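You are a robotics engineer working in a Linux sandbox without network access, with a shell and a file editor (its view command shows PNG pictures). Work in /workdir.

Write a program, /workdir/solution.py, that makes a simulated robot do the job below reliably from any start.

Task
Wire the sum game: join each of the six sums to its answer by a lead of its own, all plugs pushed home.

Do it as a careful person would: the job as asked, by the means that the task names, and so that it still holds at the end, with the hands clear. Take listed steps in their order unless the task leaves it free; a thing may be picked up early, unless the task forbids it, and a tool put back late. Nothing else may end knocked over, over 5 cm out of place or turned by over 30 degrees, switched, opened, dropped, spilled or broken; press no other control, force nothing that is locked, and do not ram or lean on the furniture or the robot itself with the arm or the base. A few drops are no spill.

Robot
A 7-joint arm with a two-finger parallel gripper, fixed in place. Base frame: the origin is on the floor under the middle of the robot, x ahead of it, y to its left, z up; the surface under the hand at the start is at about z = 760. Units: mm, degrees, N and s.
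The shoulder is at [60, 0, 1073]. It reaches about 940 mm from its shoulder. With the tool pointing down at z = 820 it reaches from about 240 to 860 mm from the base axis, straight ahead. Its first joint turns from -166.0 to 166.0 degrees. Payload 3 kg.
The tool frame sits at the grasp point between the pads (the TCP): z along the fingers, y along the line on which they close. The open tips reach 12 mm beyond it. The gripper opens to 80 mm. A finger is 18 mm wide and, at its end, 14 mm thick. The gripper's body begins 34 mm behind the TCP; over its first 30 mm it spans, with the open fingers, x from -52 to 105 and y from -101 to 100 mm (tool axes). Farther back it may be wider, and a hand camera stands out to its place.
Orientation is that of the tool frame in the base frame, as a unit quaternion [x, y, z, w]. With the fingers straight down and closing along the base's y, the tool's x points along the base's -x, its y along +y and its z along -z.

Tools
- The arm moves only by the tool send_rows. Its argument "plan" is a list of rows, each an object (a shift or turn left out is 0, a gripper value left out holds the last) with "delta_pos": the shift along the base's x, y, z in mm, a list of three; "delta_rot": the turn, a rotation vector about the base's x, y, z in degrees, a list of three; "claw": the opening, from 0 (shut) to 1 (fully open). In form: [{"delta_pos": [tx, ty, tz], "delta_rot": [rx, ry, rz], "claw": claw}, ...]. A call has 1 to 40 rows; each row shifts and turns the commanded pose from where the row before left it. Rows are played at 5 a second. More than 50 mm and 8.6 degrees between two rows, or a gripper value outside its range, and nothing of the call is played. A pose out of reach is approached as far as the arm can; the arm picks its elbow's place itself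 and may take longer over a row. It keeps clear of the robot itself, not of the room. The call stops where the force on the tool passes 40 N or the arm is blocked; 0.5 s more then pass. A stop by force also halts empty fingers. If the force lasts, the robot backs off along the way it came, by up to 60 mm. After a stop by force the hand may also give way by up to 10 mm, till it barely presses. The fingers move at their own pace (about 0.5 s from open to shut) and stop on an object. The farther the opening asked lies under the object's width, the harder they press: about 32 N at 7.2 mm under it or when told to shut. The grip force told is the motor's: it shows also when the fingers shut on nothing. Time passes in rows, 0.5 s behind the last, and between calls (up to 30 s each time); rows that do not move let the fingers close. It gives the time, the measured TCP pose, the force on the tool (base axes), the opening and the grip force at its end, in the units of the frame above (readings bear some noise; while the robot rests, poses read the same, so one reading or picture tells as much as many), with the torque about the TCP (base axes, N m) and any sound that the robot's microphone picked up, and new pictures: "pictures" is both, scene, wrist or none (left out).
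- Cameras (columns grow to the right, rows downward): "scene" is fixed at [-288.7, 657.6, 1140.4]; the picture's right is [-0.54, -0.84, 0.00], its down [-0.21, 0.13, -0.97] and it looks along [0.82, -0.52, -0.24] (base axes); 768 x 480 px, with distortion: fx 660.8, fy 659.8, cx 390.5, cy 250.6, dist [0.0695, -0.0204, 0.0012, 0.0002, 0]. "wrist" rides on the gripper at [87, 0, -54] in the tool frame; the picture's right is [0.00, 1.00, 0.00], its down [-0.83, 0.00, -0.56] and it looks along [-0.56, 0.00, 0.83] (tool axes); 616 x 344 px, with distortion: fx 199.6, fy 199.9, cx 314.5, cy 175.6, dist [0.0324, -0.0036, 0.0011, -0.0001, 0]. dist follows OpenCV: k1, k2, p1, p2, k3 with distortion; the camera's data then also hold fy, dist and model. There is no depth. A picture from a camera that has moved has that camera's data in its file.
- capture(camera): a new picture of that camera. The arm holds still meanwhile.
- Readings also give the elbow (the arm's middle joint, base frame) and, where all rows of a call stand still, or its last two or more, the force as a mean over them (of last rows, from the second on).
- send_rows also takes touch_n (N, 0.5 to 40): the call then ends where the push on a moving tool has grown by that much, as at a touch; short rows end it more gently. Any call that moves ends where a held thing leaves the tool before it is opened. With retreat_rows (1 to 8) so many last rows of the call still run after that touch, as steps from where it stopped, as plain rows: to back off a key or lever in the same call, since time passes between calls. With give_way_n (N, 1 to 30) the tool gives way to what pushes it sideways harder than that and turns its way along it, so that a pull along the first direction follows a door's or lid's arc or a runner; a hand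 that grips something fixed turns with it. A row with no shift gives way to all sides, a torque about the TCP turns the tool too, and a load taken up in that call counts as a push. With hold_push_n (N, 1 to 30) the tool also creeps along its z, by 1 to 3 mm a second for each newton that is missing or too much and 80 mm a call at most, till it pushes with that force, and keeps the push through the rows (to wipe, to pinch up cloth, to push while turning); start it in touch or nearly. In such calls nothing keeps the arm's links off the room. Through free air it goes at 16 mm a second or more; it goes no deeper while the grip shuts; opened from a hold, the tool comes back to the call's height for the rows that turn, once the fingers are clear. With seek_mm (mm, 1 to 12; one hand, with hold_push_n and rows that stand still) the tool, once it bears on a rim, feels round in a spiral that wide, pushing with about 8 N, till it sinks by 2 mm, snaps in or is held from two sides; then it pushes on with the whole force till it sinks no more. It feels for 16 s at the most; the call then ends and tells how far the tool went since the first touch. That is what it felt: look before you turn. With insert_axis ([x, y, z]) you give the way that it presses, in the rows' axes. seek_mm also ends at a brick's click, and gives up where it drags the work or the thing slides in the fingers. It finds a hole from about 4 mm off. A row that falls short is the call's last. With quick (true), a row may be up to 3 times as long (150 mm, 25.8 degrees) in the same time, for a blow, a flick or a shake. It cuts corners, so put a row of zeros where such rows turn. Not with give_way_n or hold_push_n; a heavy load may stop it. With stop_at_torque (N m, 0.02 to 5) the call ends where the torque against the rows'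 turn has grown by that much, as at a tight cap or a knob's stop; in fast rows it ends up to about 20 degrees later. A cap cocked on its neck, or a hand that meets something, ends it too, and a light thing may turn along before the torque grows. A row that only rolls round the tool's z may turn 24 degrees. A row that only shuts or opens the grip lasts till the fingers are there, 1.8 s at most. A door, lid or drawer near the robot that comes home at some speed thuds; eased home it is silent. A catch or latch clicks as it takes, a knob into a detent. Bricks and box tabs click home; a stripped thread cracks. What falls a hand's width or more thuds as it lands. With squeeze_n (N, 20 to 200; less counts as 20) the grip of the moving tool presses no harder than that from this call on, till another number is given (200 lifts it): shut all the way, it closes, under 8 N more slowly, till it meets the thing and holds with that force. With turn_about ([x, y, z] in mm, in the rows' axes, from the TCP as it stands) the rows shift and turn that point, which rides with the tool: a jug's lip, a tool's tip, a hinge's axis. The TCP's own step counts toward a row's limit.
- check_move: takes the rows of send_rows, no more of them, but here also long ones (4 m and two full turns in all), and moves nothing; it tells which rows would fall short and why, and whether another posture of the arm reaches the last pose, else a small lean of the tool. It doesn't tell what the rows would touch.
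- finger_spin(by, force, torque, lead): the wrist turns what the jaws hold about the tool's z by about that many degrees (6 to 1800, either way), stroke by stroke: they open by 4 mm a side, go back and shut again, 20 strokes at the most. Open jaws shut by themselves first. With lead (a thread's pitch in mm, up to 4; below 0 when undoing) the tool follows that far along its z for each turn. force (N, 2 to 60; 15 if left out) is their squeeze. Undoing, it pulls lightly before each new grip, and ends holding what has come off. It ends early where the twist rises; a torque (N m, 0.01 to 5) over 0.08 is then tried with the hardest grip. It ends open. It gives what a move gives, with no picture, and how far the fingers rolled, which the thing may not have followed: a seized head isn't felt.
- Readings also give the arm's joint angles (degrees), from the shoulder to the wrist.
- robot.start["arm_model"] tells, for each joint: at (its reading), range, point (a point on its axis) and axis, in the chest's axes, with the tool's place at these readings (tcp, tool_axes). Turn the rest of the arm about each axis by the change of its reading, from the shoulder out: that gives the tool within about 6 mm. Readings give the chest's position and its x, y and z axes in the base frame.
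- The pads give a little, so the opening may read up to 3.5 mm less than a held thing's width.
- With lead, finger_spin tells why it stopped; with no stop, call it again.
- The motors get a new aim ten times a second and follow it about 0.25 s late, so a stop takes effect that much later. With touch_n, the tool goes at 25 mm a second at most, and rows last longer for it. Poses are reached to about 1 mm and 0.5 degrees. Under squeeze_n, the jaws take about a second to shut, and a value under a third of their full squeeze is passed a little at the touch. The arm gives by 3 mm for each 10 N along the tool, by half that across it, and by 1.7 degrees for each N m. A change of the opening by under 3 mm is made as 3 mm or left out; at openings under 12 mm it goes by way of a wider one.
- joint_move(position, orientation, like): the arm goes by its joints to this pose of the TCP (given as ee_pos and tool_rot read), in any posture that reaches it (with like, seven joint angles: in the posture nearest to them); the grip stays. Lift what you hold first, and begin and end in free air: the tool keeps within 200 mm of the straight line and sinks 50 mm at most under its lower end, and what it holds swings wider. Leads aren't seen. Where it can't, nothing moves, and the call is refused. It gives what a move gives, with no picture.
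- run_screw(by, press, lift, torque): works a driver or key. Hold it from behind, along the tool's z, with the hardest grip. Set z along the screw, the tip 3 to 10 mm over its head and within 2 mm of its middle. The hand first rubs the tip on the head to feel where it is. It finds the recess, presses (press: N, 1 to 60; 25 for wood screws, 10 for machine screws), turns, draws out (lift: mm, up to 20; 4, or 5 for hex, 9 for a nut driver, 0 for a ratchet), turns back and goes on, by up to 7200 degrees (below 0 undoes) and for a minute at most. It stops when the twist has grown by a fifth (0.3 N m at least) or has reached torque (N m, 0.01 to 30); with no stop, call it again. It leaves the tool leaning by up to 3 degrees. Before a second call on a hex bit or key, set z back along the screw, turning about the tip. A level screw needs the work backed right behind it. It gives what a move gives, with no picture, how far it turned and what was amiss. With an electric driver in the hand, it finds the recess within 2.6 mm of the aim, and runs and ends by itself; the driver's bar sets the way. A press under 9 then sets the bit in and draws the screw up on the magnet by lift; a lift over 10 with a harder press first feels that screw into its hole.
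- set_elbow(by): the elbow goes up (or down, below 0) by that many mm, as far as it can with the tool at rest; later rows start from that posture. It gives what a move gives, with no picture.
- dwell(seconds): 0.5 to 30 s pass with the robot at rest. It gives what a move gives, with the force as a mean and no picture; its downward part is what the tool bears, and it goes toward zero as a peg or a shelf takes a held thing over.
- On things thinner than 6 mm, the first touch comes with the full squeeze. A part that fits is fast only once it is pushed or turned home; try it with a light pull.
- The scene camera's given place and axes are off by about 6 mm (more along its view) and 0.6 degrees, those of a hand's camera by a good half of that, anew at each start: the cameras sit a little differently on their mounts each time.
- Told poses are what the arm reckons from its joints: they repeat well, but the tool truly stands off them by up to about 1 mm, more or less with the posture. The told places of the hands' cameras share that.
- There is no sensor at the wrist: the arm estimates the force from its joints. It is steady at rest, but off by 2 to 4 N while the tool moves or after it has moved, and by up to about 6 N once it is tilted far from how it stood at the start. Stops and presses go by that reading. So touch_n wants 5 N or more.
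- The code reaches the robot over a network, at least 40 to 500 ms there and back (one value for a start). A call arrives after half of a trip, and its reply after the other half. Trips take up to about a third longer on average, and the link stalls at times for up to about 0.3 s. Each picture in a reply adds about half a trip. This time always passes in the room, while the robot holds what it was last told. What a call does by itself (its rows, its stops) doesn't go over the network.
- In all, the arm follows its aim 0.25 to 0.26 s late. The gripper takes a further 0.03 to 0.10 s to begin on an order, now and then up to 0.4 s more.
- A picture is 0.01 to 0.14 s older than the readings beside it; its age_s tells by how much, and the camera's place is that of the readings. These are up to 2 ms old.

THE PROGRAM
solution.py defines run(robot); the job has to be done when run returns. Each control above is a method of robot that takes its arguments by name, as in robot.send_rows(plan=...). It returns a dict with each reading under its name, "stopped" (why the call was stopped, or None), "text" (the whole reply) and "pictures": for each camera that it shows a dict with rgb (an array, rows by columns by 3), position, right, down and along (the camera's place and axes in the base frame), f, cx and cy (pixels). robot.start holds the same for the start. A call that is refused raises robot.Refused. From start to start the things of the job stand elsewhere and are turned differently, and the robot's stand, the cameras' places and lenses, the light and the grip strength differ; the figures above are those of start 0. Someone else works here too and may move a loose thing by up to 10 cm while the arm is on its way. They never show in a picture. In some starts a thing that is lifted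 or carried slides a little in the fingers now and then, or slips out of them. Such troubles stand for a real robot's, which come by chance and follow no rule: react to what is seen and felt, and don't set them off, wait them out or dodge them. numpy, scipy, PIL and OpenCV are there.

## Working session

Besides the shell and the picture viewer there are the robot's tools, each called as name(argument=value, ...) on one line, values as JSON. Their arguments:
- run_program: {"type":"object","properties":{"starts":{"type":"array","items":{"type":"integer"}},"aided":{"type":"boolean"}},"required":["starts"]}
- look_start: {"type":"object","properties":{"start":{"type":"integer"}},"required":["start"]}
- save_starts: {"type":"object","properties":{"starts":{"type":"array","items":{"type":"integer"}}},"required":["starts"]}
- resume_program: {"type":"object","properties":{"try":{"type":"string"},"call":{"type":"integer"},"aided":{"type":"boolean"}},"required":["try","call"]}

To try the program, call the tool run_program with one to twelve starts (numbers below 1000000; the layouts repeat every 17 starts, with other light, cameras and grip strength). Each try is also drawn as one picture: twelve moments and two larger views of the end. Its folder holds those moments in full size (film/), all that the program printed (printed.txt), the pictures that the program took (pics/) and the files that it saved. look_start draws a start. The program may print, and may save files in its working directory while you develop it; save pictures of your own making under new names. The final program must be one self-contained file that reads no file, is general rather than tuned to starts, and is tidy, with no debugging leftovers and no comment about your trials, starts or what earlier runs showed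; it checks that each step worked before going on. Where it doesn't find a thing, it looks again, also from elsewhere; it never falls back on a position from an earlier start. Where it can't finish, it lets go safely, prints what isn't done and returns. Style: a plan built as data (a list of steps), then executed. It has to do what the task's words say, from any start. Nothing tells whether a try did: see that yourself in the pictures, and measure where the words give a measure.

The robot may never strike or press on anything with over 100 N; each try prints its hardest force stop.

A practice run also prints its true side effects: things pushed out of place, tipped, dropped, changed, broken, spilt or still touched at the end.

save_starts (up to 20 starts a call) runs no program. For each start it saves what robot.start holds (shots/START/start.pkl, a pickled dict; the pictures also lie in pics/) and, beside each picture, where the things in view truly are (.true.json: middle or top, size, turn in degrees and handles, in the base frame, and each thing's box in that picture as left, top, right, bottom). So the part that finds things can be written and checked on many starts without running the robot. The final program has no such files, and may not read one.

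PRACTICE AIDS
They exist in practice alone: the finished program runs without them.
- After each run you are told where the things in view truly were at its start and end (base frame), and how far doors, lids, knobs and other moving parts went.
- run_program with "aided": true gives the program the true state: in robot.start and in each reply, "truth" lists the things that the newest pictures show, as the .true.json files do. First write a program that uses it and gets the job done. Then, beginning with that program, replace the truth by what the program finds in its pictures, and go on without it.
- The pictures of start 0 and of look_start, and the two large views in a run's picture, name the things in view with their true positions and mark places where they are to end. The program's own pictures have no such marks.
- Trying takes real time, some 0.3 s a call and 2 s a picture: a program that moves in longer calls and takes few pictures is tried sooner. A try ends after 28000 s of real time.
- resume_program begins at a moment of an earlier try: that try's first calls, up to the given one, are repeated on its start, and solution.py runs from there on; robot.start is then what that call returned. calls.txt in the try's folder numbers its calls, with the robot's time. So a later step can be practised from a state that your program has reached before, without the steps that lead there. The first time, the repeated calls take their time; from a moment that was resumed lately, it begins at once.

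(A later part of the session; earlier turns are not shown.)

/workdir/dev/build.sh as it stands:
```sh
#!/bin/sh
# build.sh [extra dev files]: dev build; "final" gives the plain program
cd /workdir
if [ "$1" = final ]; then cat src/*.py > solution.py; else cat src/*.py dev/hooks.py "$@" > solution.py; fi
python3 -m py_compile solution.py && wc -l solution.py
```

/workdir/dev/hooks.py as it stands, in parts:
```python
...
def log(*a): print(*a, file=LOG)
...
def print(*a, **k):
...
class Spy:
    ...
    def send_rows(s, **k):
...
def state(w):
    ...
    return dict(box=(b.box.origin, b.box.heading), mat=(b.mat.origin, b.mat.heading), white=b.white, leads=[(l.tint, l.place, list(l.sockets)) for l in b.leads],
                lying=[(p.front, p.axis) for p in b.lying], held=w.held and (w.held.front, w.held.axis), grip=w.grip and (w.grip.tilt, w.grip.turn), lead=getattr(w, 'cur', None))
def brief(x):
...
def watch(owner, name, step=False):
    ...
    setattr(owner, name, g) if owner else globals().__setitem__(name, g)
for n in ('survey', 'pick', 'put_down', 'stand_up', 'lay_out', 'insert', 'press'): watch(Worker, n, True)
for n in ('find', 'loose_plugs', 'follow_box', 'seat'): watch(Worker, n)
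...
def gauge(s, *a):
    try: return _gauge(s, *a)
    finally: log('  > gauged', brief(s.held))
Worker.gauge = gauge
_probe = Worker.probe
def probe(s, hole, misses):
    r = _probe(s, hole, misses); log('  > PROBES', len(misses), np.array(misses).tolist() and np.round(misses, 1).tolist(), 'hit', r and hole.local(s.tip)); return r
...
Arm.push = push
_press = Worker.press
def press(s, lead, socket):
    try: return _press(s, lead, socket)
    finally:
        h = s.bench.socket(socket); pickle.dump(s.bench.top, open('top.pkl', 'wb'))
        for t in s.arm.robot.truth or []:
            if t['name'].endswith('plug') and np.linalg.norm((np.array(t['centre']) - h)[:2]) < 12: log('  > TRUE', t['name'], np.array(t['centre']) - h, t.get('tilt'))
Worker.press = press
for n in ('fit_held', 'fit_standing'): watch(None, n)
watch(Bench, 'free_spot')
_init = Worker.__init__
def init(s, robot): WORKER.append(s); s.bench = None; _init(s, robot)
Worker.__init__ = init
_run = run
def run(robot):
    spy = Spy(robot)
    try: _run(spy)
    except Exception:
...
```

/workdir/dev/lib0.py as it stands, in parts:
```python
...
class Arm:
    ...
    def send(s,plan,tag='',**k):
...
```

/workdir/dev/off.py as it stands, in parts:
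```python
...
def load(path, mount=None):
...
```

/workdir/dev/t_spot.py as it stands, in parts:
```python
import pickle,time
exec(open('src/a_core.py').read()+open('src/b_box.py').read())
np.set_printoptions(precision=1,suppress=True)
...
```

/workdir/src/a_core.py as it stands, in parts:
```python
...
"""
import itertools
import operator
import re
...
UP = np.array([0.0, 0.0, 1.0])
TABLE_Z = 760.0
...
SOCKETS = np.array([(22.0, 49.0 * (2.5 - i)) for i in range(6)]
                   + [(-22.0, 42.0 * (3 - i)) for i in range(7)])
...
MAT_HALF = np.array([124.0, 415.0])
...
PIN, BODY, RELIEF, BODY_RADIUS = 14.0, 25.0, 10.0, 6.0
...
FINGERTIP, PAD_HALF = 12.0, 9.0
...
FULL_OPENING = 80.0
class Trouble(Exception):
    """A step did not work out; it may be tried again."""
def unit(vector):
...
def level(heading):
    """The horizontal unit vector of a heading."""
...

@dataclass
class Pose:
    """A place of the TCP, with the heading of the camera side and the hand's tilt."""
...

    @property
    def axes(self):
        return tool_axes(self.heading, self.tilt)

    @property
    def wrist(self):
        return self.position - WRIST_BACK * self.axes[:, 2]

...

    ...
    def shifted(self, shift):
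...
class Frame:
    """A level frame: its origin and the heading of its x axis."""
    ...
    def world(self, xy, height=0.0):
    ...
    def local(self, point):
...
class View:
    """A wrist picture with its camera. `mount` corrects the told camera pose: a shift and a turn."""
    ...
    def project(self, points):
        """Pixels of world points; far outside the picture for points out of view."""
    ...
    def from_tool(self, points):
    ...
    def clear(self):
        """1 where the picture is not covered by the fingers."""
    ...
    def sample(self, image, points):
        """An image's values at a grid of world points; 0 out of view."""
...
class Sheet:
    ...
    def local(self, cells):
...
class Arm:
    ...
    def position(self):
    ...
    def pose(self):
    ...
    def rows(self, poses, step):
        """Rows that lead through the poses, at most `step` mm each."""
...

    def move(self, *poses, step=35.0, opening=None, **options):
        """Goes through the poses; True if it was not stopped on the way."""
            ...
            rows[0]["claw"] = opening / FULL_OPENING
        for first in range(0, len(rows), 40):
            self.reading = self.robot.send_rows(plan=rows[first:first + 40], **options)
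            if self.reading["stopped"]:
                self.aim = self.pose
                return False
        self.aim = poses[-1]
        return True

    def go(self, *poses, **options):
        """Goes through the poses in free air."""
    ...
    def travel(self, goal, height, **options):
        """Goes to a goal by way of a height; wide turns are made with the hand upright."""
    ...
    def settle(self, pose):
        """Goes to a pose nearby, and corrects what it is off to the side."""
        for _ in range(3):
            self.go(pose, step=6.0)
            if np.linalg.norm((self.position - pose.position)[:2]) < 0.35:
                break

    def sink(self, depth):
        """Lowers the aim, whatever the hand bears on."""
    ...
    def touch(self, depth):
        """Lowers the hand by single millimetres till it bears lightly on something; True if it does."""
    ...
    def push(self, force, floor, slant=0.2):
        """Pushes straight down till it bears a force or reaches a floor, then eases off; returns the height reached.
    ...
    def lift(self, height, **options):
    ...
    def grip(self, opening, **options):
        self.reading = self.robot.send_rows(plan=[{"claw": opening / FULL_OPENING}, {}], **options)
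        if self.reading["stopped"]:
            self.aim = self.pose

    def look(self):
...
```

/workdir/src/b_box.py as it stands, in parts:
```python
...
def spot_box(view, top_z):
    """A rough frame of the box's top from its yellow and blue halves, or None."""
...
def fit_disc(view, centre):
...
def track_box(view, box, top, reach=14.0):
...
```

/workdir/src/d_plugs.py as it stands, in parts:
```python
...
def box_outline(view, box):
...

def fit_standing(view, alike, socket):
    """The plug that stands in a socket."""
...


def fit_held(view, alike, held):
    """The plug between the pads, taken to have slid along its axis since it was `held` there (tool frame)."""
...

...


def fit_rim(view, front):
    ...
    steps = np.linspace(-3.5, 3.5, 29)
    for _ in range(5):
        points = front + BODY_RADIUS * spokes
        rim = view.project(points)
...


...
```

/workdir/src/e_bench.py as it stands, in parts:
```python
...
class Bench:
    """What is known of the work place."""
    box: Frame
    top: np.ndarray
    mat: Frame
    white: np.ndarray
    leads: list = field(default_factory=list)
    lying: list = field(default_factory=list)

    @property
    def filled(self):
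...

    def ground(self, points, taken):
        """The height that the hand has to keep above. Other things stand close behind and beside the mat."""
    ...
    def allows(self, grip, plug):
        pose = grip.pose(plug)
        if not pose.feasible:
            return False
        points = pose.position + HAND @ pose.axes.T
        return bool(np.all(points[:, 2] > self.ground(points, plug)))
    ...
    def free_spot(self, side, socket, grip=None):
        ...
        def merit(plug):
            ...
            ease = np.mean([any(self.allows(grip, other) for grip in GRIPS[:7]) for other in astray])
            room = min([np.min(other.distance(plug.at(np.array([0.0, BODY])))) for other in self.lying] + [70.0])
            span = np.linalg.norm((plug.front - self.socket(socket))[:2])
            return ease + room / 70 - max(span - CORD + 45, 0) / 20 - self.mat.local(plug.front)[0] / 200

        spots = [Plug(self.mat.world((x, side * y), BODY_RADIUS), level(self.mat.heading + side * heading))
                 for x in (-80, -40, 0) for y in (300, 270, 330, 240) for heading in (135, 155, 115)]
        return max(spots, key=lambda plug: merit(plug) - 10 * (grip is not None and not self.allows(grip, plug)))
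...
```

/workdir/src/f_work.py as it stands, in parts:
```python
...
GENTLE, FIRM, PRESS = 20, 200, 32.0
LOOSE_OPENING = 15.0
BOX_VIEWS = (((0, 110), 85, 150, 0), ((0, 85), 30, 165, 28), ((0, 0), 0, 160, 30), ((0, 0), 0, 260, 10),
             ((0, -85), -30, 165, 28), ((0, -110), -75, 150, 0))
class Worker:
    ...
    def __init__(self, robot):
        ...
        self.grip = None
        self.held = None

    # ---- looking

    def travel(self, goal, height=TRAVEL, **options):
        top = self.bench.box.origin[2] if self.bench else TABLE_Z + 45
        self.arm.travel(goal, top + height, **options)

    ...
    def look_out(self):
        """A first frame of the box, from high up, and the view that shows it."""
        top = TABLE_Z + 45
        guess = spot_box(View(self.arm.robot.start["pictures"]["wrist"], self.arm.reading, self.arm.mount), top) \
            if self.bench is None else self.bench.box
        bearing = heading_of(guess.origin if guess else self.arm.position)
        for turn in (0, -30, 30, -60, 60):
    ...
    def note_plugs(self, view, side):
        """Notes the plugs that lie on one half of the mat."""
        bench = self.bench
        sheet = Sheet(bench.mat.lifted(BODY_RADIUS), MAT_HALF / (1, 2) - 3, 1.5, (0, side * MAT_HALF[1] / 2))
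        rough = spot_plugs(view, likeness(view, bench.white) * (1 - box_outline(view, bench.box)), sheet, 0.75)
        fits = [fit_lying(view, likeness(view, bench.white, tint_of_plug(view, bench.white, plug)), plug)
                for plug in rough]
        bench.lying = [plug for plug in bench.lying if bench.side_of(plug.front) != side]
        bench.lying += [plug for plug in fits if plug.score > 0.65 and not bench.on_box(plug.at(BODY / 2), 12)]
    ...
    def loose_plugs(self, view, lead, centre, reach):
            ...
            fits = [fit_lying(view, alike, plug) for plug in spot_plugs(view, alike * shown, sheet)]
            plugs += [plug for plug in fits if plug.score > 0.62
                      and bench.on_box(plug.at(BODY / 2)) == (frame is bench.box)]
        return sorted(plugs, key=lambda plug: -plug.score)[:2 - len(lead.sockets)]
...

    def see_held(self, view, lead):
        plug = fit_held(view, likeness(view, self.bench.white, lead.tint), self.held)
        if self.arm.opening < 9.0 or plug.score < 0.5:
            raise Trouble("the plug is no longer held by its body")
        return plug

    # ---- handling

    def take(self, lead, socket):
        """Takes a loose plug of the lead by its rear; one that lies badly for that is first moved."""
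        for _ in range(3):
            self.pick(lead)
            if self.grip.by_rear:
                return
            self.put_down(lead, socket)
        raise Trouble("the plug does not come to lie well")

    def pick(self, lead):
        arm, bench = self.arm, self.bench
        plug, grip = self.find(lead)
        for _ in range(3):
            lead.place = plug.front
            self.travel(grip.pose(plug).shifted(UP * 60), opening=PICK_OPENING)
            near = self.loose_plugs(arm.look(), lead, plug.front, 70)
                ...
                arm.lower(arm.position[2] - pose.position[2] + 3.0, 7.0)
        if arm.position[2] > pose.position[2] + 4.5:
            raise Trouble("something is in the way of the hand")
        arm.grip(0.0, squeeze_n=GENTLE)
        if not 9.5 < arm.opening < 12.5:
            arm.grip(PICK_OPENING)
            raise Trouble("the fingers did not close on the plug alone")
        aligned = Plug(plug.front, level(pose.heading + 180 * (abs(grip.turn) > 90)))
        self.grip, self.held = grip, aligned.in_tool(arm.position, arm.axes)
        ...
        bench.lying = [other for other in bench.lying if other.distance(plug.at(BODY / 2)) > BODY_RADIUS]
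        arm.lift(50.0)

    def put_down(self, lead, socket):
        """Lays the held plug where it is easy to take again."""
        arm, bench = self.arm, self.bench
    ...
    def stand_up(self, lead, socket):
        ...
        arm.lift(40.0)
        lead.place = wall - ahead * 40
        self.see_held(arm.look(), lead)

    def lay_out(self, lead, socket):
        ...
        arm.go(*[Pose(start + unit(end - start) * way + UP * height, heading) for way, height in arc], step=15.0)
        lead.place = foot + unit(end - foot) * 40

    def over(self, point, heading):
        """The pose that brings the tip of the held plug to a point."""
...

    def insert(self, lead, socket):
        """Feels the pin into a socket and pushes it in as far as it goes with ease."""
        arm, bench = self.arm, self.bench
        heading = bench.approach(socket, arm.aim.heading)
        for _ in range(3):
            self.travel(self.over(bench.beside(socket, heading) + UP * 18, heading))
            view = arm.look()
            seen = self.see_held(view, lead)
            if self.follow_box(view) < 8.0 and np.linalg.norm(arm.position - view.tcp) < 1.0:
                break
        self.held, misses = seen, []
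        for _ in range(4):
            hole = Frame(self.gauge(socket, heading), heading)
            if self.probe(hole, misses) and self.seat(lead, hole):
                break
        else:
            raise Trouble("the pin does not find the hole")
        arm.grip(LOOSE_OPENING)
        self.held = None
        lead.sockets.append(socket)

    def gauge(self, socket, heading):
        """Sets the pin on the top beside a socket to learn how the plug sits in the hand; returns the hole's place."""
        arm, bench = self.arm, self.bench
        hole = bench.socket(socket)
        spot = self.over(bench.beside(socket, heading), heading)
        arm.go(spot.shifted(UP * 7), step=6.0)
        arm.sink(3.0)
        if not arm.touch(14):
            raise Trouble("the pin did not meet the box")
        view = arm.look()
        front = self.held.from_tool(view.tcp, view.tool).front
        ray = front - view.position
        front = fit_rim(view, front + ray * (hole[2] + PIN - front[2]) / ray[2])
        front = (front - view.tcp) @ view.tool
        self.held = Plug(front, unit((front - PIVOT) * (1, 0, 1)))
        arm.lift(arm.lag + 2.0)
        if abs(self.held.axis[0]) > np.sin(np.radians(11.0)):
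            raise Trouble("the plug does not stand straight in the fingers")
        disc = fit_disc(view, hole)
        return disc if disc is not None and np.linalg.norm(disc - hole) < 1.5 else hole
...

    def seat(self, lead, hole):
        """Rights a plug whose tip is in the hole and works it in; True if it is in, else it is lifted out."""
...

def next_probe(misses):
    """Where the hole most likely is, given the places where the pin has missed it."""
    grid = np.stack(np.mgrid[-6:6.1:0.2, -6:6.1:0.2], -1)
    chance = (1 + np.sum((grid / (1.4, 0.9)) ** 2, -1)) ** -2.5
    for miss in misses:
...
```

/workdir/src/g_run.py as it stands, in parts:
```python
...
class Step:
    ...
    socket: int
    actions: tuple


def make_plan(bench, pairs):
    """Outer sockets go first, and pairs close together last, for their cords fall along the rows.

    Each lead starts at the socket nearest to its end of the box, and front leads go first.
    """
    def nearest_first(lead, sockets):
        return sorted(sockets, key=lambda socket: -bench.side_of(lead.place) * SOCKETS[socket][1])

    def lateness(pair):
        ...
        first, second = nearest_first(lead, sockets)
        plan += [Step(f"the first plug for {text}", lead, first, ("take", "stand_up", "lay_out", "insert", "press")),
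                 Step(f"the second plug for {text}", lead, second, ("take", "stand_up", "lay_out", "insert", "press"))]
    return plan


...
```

View /workdir/v/a.png

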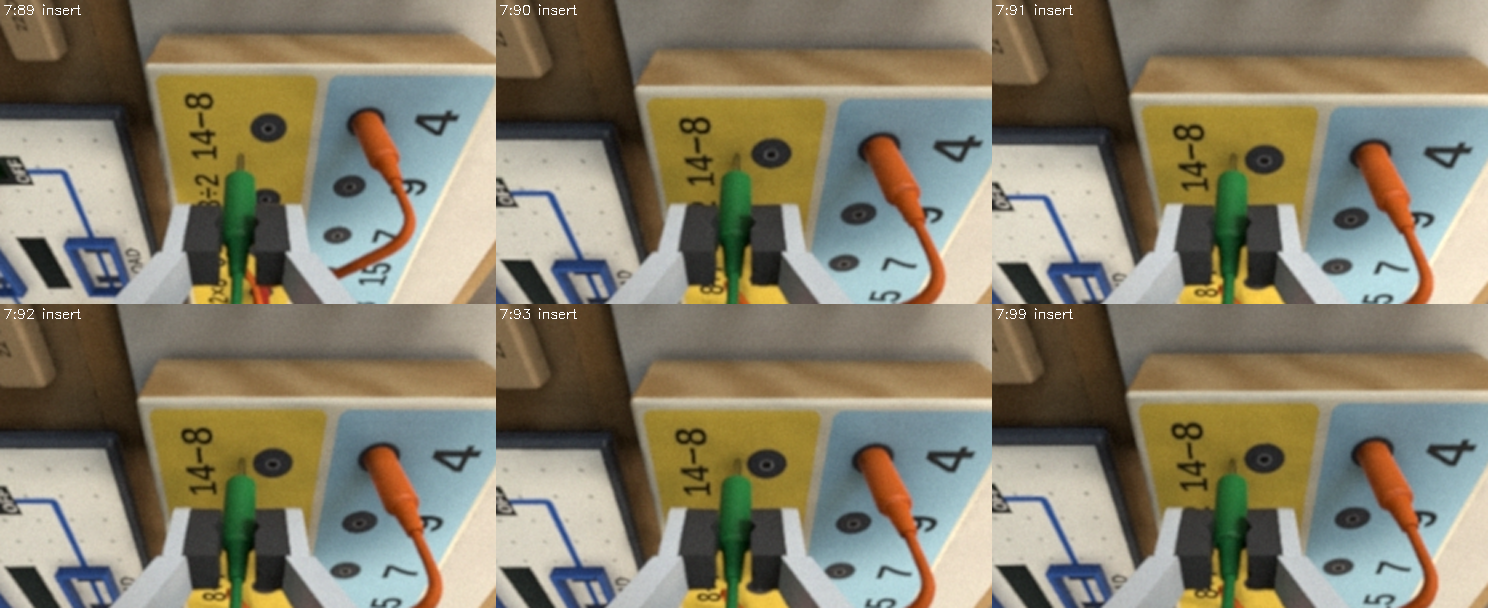

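```bash
cd /workdir && cp -r src dev/src_016 && python - <<'EOF'
import re
def sub(path, old, new, count=1):
    s=open(path).read()
    assert s.count(old)>=1, (path, old[:60])
    open(path,'w').write(s.replace(old,new,count))

# ---- arm
A='src/a_core.py'
sub(A,'''        for first in range(0, len(rows), 40):
            self.reading = self.robot.send_rows(plan=rows[first:first + 40], **options)
            if self.reading["stopped"]:
                self.aim = self.pose
                return False
        self.aim = poses[-1]
        return True
''','''        if not all(self.send(rows[first:first + 40], **options) for first in range(0, len(rows), 40)):
            return False
        self.aim = poses[-1]
        return True
''')
sub(A,'''    def move(self, *poses, step=35.0''','''    def send(self, rows, **options):
        """Plays rows; True if nothing stopped them."""
        try:
            self.reading = self.robot.send_rows(plan=rows, **options)
        except self.robot.Refused as refusal:
            self.aim = self.pose
            raise Trouble(f"a move was refused: {refusal}") from refusal
        if self.reading["stopped"]:
            self.aim = self.pose
        return not self.reading["stopped"]

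    def move(self, *poses, step=35.0''')
sub(A,'''        self.reading = self.robot.send_rows(plan=[{"claw": opening / FULL_OPENING}, {}], **options)
        if self.reading["stopped"]:
            self.aim = self.pose
''','''        self.send([{"claw": opening / FULL_OPENING}, {}], **options)
''')

# ---- plugs
D='src/d_plugs.py'
s=open(D).read()
i=s.index('def fit_standing'); j=s.index('def fit_held')
s=s[:i]+'''def see_through(view, alike, socket):
    """How much of the place of a plug in a socket shows no lead in a view; 0 if the place is out of view."""
    across = unit(np.cross(UP, view.position - socket)) * np.linspace(-3.5, 3.5, 5)[:, None, None]
    points = socket + np.linspace(6, BODY, 12)[:, None] * UP + across
    return float(np.mean(view.sample((1 - alike) * view.clear(), points)))


'''+s[j:]
open(D,'w').write(s)

# ---- bench
E='src/e_bench.py'
sub(E,'''    lying: list = field(default_factory=list)
''','''    lying: list = field(default_factory=list)
    strewn: np.ndarray = field(default_factory=lambda: np.empty((0, 3)))
''')
sub(E,'''    """What is known of the work place."""''','''    """What is known of the work place. `strewn` are the points of the mat that plugs and cords cover."""''')
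sub(E,'''    def ground(self, points, taken):''','''    def on_mat(self, points, margin=0.0):
        return np.all(abs(self.mat.local(points)) < MAT_HALF + margin, -1)

    def ground(self, points, taken):''')
sub(E,'''            room = min([np.min(other.distance(plug.at(np.array([0.0, BODY])))) for other in self.lying] + [70.0])
''','''            room = min([np.min(other.distance(plug.at(np.array([0.0, BODY])))) for other in self.lying] + [70.0])
            room += np.min(plug.distance(self.strewn), initial=30.0)
''')
sub(E,'''for x in (-80, -40, 0) for y in''','''for x in (-80, -60, -40, 0) for y in''')

# ---- worker
F='src/f_work.py'
sub(F,'LOOSE_OPENING = 15.0\n','LOOSE_OPENING, PRESS_OPENING = 15.0, 6.0\n')
sub(F,'''        self.held = None

    # ---- looking''','''        self.held = None
        self.sightings = []

    # ---- looking''')
sub(F,'''        rough = spot_plugs(view, likeness(view, bench.white) * (1 - box_outline(view, bench.box)), sheet, 0.75)
        fits = [fit_lying(view, likeness(view, bench.white, tint_of_plug(view, bench.white, plug)), plug)
                for plug in rough]
''','''        alike = likeness(view, bench.white) * (1 - box_outline(view, bench.box))
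        bench.strewn = np.vstack([bench.strewn[bench.box.local(bench.strewn)[:, 1] * side < 0],
                                  sheet.points[view.sample(alike * view.clear(), sheet.points) > 0.6]])
        fits = [fit_lying(view, likeness(view, bench.white, tint_of_plug(view, bench.white, plug)), plug)
                for plug in spot_plugs(view, alike, sheet, 0.75)]
''')
sub(F,'''"""Notes the plugs that lie on one half of the mat."""''','''"""Notes the plugs and cords that lie on one half of the mat."""''')
sub(F,'''            plugs += [plug for plug in fits if plug.score > 0.62
''','''            plugs += [plug for plug in fits if plug.score > 0.62 and bench.on_mat(plug.at(BODY / 2), 8.0)
''')
s=open(F).read()
i=s.index('    def see_held'); j=s.index('    # ---- handling')
s=s[:i]+'''    def see_held(self, view, lead):
        plug = fit_held(view, likeness(view, self.bench.white, lead.tint), self.held)
        if self.arm.opening < 9.0 or plug.score < 0.5:
            raise Trouble("the plug is no longer held by its body")
        return plug

    def sight(self, view, lead):
        """Notes where the front of the plug that stands in the fingers shows, with no cord before it."""
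        front = fit_rim(view, view.from_tool(self.see_held(view, lead).front))
        self.sightings = self.sightings[-1:] + [(front - view.tcp) @ view.tool]

    def inspect(self):
        """Looks at the box from three sides, and takes the sockets whose plugs have come out off their leads."""
        bench, empty = self.bench, set()
        for y, turn in ((-80, -55), (0, 0), (80, 55)):
            view = self.look_at(bench.box.world((0, y), BODY / 2), bench.box.heading + 180 + turn, 200)
            bench.box = track_box(view, bench.box, bench.top) or bench.box
            alike = np.max([likeness(view, bench.white, lead.tint) for lead in bench.leads], 0)
            empty |= {socket for socket in bench.filled if see_through(view, alike, bench.socket(socket)) > 0.5}
        for lead in bench.leads:
            lead.sockets = [socket for socket in lead.sockets if socket not in empty]

'''+s[j:]
open(F,'w').write(s)
sub(F,'''        for _ in range(3):
            self.pick(lead)
            if self.grip.by_rear:
                return
''','''        for _ in range(4):
            if self.pick(lead):
                return
''')
sub(F,'''    def pick(self, lead):
        arm''','''    def pick(self, lead):
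        """Lifts a loose plug of the lead; True if it is held so that it can be stood up."""
        arm''')
sub(F,'''        if arm.position[2] > pose.position[2] + 4.5:
            raise Trouble("something is in the way of the hand")
        arm.grip(0.0, squeeze_n=GENTLE)
        if not 9.5 < arm.opening < 12.5:
            arm.grip(PICK_OPENING)
            raise Trouble("the fingers did not close on the plug alone")
''','''        short = arm.position[2] - pose.position[2]
        arm.grip(0.0, squeeze_n=GENTLE)
        if arm.opening < 2.0:
            arm.grip(PICK_OPENING)
            bench.missed.append(pose)
            raise Trouble("the fingers did not get hold of the plug")
''')
sub(F,'''        arm.lift(50.0)

    def put_down''','''        arm.lift(50.0)
        return grip.by_rear and short < 2.6 and 9.5 < arm.opening < 12.5

    def put_down''')
sub(F,'''        lead.place = wall - ahead * 40
        self.see_held(arm.look(), lead)
''','''        lead.place, self.sightings = wall - ahead * 40, []
        self.sight(arm.look(), lead)
        if abs(self.sightings[0][2] - STANDING.front[2]) > 9.0:
            raise Trouble("the plug did not stand up")
''')
sub(F,'''        lead.place = foot + unit(end - foot) * 40
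''','''        lead.place = foot + unit(end - foot) * 40
        bench.lying.append(Plug(lead.place + UP * BODY_RADIUS, unit(foot - end)))
''')
s=open(F).read()
i=s.index('    def insert'); j=s.index('    def probe')
s=s[:i]+'''    def insert(self, lead, socket):
        """Feels the pin into a socket and pushes it in as far as it goes with ease."""
        arm, bench = self.arm, self.bench
        heading, misses = bench.approach(socket, arm.aim.heading), []
        for _ in range(5):
            self.travel(Pose(bench.beside(socket, heading) + UP * TRAVEL, heading))
            view = arm.look()
            self.sight(view, lead)
            if self.follow_box(view) > 8.0:
                continue
            hole = Frame(self.gauge(socket, heading), heading)
            if self.probe(hole, misses) and self.seat(hole):
                arm.grip(LOOSE_OPENING)
                self.held = None
                lead.sockets.append(socket)
                return
        raise Trouble("the pin does not find the hole")

    def gauge(self, socket, heading):
        """Sets the pin on the top beside a socket to learn how the plug sits in the hand; returns the hole's place.

        Of the last three sightings of the plug, one that disagrees with the others is left out.
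        """
        arm, bench = self.arm, self.bench
        longest = max(front[2] for front in self.sightings)
        self.travel(Pose(bench.beside(socket, heading) + UP * (longest + PIN + 7.0) + level(heading) * 3.5, heading))
        arm.sink(3.0)
        if not arm.touch(20):
            raise Trouble("the pin did not meet the box")
        view = arm.look()
        bench.box = track_box(view, bench.box, bench.top) or bench.box
        hole = bench.socket(socket)
        eye, length = (view.position - view.tcp) @ view.tool, view.tcp[2] - hole[2] - PIN
        fronts = [eye + (front - eye) * (length - eye[2]) / (front[2] - eye[2]) for front in self.sightings]
        fronts = np.array(fronts + [(fit_rim(view, view.from_tool(fronts[-1])) - view.tcp) @ view.tool])
        gaps = np.linalg.norm(fronts[:, None] - fronts, axis=-1)
        front = fronts[gaps[gaps.sum(1).argmin()] < 1.8].mean(0)
        self.held = Plug(front, unit((front - PIVOT) * (1, 0, 1)))
        arm.lift(arm.lag + 2.0)
        if abs(self.held.axis[0]) > np.sin(np.radians(12.0)):
            raise Trouble("the plug does not stand straight in the fingers")
        disc = fit_disc(view, hole)
        return disc if disc is not None and np.linalg.norm(disc - hole) < 1.5 else hole

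'''+s[j:]
i=s.index('    def seat'); j=s.index('def next_probe')
s=s[:i]+'''    def seat(self, hole):
        """Rights a plug whose tip is in the hole and works it in; True if it is in, else it is lifted out."""
        arm, tip = self.arm, self.tip
        length = np.linalg.norm((self.held.front - PIVOT)[::2])
        self.held = Plug(PIVOT + (0.0, self.held.front[1], length), STANDING.axis)
        arm.move(self.over(tip, hole.heading).shifted(-UP), step=1.5)
        flush = self.over(hole.origin, hole.heading).position[2]
        for sway in (2.0, 4.0, 0.0):
            depth = flush - arm.push(12.0, flush - PIN - 3.0)
            if depth > 6.5 or not sway:
                break
            loop = [level(hole.heading) * np.cos(turn) + level(hole.heading + 90) * np.sin(turn) * 0.4
                    for turn in np.arange(12) * np.pi / 4]
            arm.move(*[arm.aim.shifted(sway * way - UP * 3.0) for way in loop + [np.zeros(3)]])
            arm.sink(-arm.lag)
        if 4.5 < depth < PIN + 3.0:
            return True
        arm.lift(depth + 3.0)
        return False

    def press(self, lead, socket):
        """Closes the fingers round the strain relief of the plug just seated, and presses it home on its shoulder."""
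        arm, bench = self.arm, self.bench
        home = bench.socket(socket)[2] + BODY + FINGERTIP
        above = arm.aim.shifted(UP * max(home + 9.0 - arm.aim.position[2], 8.0))
        for slant in (0.2, 0.3, 0.1):
            arm.go(above, step=4.0)
            arm.grip(PRESS_OPENING, squeeze_n=GENTLE)
            gap = arm.push(PRESS, home - 4.0, slant) - home
            arm.grip(LOOSE_OPENING)
            if abs(gap) < 1.8:
                break
        else:
            self.tug(lead, socket, above.shifted(UP * (home + max(gap, 0.0) - 6.0 - above.position[2])))
        arm.go(above.shifted(UP * 40), step=12.0)

    def tug(self, lead, socket, pose):
        """Tries with a light pull whether a plug is fast in its socket; one that is not is drawn out."""
        arm = self.arm
        arm.move(pose, step=3.0, touch_n=10.0)
        arm.grip(0.0, squeeze_n=FIRM)
        arm.sink(-2.5)
        if arm.opening > 9.0 and arm.lag < -1.4:
            arm.sink(-arm.lag)
            arm.grip(LOOSE_OPENING)
            return
        lead.sockets.remove(socket)
        self.held = STANDING
        raise Trouble("the plug does not go home")

    # ---- getting out of trouble

    def recover(self, lead, socket):
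        """Gets the hand clear and empty after a step has failed."""
        for _ in range(2):
            try:
                if self.held and self.arm.opening > 2.0:
                    self.arm.lift(30.0)
                    self.put_down(lead, socket)
                break
            except Trouble as trouble:
                print(f"putting the plug down: {trouble}")
        self.withdraw()

    def withdraw(self):
        """Lets go, and raises the hand clear of the cords."""
        arm, self.held = self.arm, None
        with contextlib.suppress(Trouble):
            arm.aim = arm.pose
            arm.grip(max(arm.opening, LOOSE_OPENING))
            arm.move(arm.aim.shifted(UP * max(self.top_z + TRAVEL + 30.0 - arm.position[2], 0.0)), step=12.0)


'''+s[j:]
s=s.replace('''        top = self.bench.box.origin[2] if self.bench else TABLE_Z + 45
        self.arm.travel(goal, top + height, **options)''','''        self.arm.travel(goal, self.top_z + height, **options)''')
s=s.replace('''    # ---- looking

''','''    @property
    def top_z(self):
        return self.bench.box.origin[2] if self.bench else TABLE_Z + 45

    # ---- looking

''')
s=s.replace('''        top = TABLE_Z + 45
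        guess = spot_box(View(self.arm.robot.start["pictures"]["wrist"], self.arm.reading, self.arm.mount), top) \\
            if self.bench is None else self.bench.box
''','''        top, guess = self.top_z, spot_box(self.arm.look(), self.top_z)
''')
s=s.replace('for _ in range(4):\n            arm.settle','for _ in range(5):\n            arm.settle')
s=s.replace('(grid / (1.4, 0.9))','(grid / (1.7, 0.8))')
open(F,'w').write(s)
sub(A,'import itertools\n','import contextlib\nimport itertools\n')
sub(E,'''    strewn: np.ndarray''','''    missed: list = field(default_factory=list)
    strewn: np.ndarray''')
sub(E,'''    """What is known of the work place. `strewn` are the points of the mat that plugs and cords cover."""''',
'''    """What is known of the work place.

    `lying` are the loose plugs, `missed` the poses in which the fingers shut on nothing, and `strewn` the points of
    the mat that plugs and cords cover.
    """''')
sub(E,'''        if not pose.feasible:
            return False
''','''        if not pose.feasible or any(np.linalg.norm(pose.position - other.position) < 4.0 for other in self.missed):
            return False
''')

G='src/g_run.py'
s=open(G).read()
i=s.index('def run(robot)')
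s=s[:i]+'''def carry_out(worker, step):
    for _ in range(ATTEMPTS):
        try:
            for action in step.actions:
                action(worker, step.lead, step.socket)
            return
        except Trouble as trouble:
            print(f"{step.name}: {trouble}")
            worker.recover(step.lead, step.socket)
            if step.done:
                return


def draw_up_plan(worker):
    """The plan for what the worker sees; an empty one if the scene cannot be made out."""
    for _ in range(ATTEMPTS):
        try:
            pairs = worker.survey()
            return make_plan(worker.bench, pairs)
        except Trouble as trouble:
            print(f"looking round: {trouble}")
            worker.withdraw()
    return []


def run(robot):
    worker = Worker(robot)
    plan = draw_up_plan(worker)
    for _ in range(ROUNDS if plan else 0):
        for step in plan:
            if step.due:
                carry_out(worker, step)
        try:
            worker.inspect()
        except Trouble as trouble:
            print(f"checking the plugs: {trouble}")
        if all(step.done for step in plan):
            break
    worker.withdraw()
    undone = [step.name for step in plan if not step.done] if plan else ["any of the sums"]
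    print(f"Not done: {', '.join(undone)}." if undone else "All sums are joined to their answers.")
'''
s=s.replace('''@dataclass
class Step:''','''ATTEMPTS, ROUNDS = 4, 3
PLUG_IN = (Worker.take, Worker.stand_up, Worker.lay_out, Worker.insert, Worker.press)


@dataclass
class Step:''')
s=s.replace('''    actions: tuple
''','''    actions: tuple
    after: tuple = ()

    @property
    def done(self):
        return self.socket in self.lead.sockets

    @property
    def due(self):
        return not self.done and all(step.done for step in self.after)
''')
i=s.index('        plan += [Step('); j=s.index('    return plan\n')
s=s[:i]+'''        plan.append(Step(f"the first plug for {text}", lead, first, PLUG_IN))
        plan.append(Step(f"the second plug for {text}", lead, second, PLUG_IN, after=(plan[-1],)))
'''+s[j:]
open(G,'w').write(s)

H='dev/hooks.py'
s=open(H).read()
s=s.replace("for n in ('survey', 'pick', 'put_down', 'stand_up', 'lay_out', 'insert', 'press')","for n in ('survey', 'pick', 'put_down', 'stand_up', 'lay_out', 'insert', 'press', 'tug', 'recover', 'inspect')")
s=s.replace("finally: log('  > gauged', brief(s.held))","finally: log('  > gauged', brief(s.held), np.round(s.sightings, 1).tolist())")
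i=s.index('_press = Worker.press'); j=s.index("for n in ('fit_held'")
s=s[:i]+'''_press = Worker.press
def press(s, lead, socket):
    try: return _press(s, lead, socket)
    finally: pickle.dump(s.bench.top, open('top.pkl', 'wb'))
Worker.press = press
_inspect = Worker.inspect
def inspect(s):
    try: return _inspect(s)
    finally:
        log('  > FILLED', sorted(s.bench.filled))
        for t in s.arm.robot.truth or []:
            if t['name'].endswith('plug'):
                c = np.array(t['centre']); d = s.bench.box.local(c) - SOCKETS; k = np.linalg.norm(d, axis=1).argmin()
                log('  > END', t['name'], k, d[k], round(c[2] - s.bench.box.origin[2], 1), t.get('tilt'))
Worker.inspect = inspect
PLUG_IN = (Worker.take, Worker.stand_up, Worker.lay_out, Worker.insert, Worker.press)
'''+s[j:]
s=s.replace("for n in ('fit_held', 'fit_standing'): watch(None, n)","for n in ('fit_held', 'see_through'): watch(None, n)")
s=s.replace("lead=getattr(w, 'cur', None))","lead=getattr(w, 'cur', None), more=dict(sightings=list(w.sightings)), strewn=b.strewn[::4])")
open(H,'w').write(s)
EOF
dev/build.sh && cat > dev/e12.py <<'EOF'
exec(open('/workdir/dev/off.py').read())
F=[];E=[]
for run in sorted(glob.glob('/workdir/runs/016_start*')):
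    for p in sorted(glob.glob(run+'/v*.pkl'))[10::3]:
        v=load(p); st=v.extra['state']
        if v.opening<70: continue
        box=Frame(*st['box']); al=np.max([likeness(v,st['white'],l[0]) for l in st['leads']],0)
        filled=[s for l in st['leads'] for s in l[2]]
        for s in range(13):
            h=box.world(SOCKETS[s]); px=v.project(h+UP*15); d=np.linalg.norm(h-v.position)
            if not(20<px[0]<596 and 20<px[1]<324) or d>380: continue
            (F if s in filled else E).append((see_through(v,al,h),d,p[-20:],s))
for n,X in(('filled',F),('empty',E)):
    print(n,len(X),np.percentile([x[0] for x in X],[0,5,25,50,75,95,99,100]))
print(sorted(F)[-12:])
EOF
python dev/e12.py
```

```text
1527 solution.py
filled 116 [0.   0.   0.01 0.04 0.14 0.43 0.5  0.5 ]
empty 202 [0.   0.   0.64 0.84 0.93 0.99 1.   1.  ]
[(0.2643145024776459, np.float64(353.18732666825815), '/016_start7/v094.pkl', 1), (0.29590386152267456, np.float64(355.76152507778033), '/016_start7/v055.pkl', 1), (0.2967609763145447, np.float64(294.6658925182792), '/016_start1/v100.pkl', 5), (0.3407699763774872, np.float64(290.620299769776), '/016_start7/v025.pkl', 1), (0.374237596988678, np.float64(288.17823231462), '/016_start0/v064.pkl', 1), (0.4212224781513214, np.float64(354.36755931649554), '/016_start0/v055.pkl', 1), (0.4524557888507843, np.float64(307.7610848100036), '/016_start0/v025.pkl', 1), (0.45268455147743225, np.float64(286.23079886846585), '/016_start2/v025.pkl', 1), (0.4602845311164856, np.float64(355.39504137378555), '/016_start0/v070.pkl', 1), (0.49209457635879517, np.float64(327.82938898941626), '/016_start5/v079.pkl', 7), (0.5035082697868347, np.float64(295.66896898292504), '/016_start0/v061.pkl', 1), (0.5036041736602783, np.float64(323.906366839742), '/016_start7/v118.pkl',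 2)]
```

```bash
cd /workdir && sed -i 's/see_through(view, alike, bench.socket(socket)) > 0.5}/see_through(view, alike, bench.socket(socket)) > 0.65}/' src/f_work.py && dev/build.sh && python -m pyflakes solution.py 2>/dev/null | head
```

```text
1527 solution.py
```

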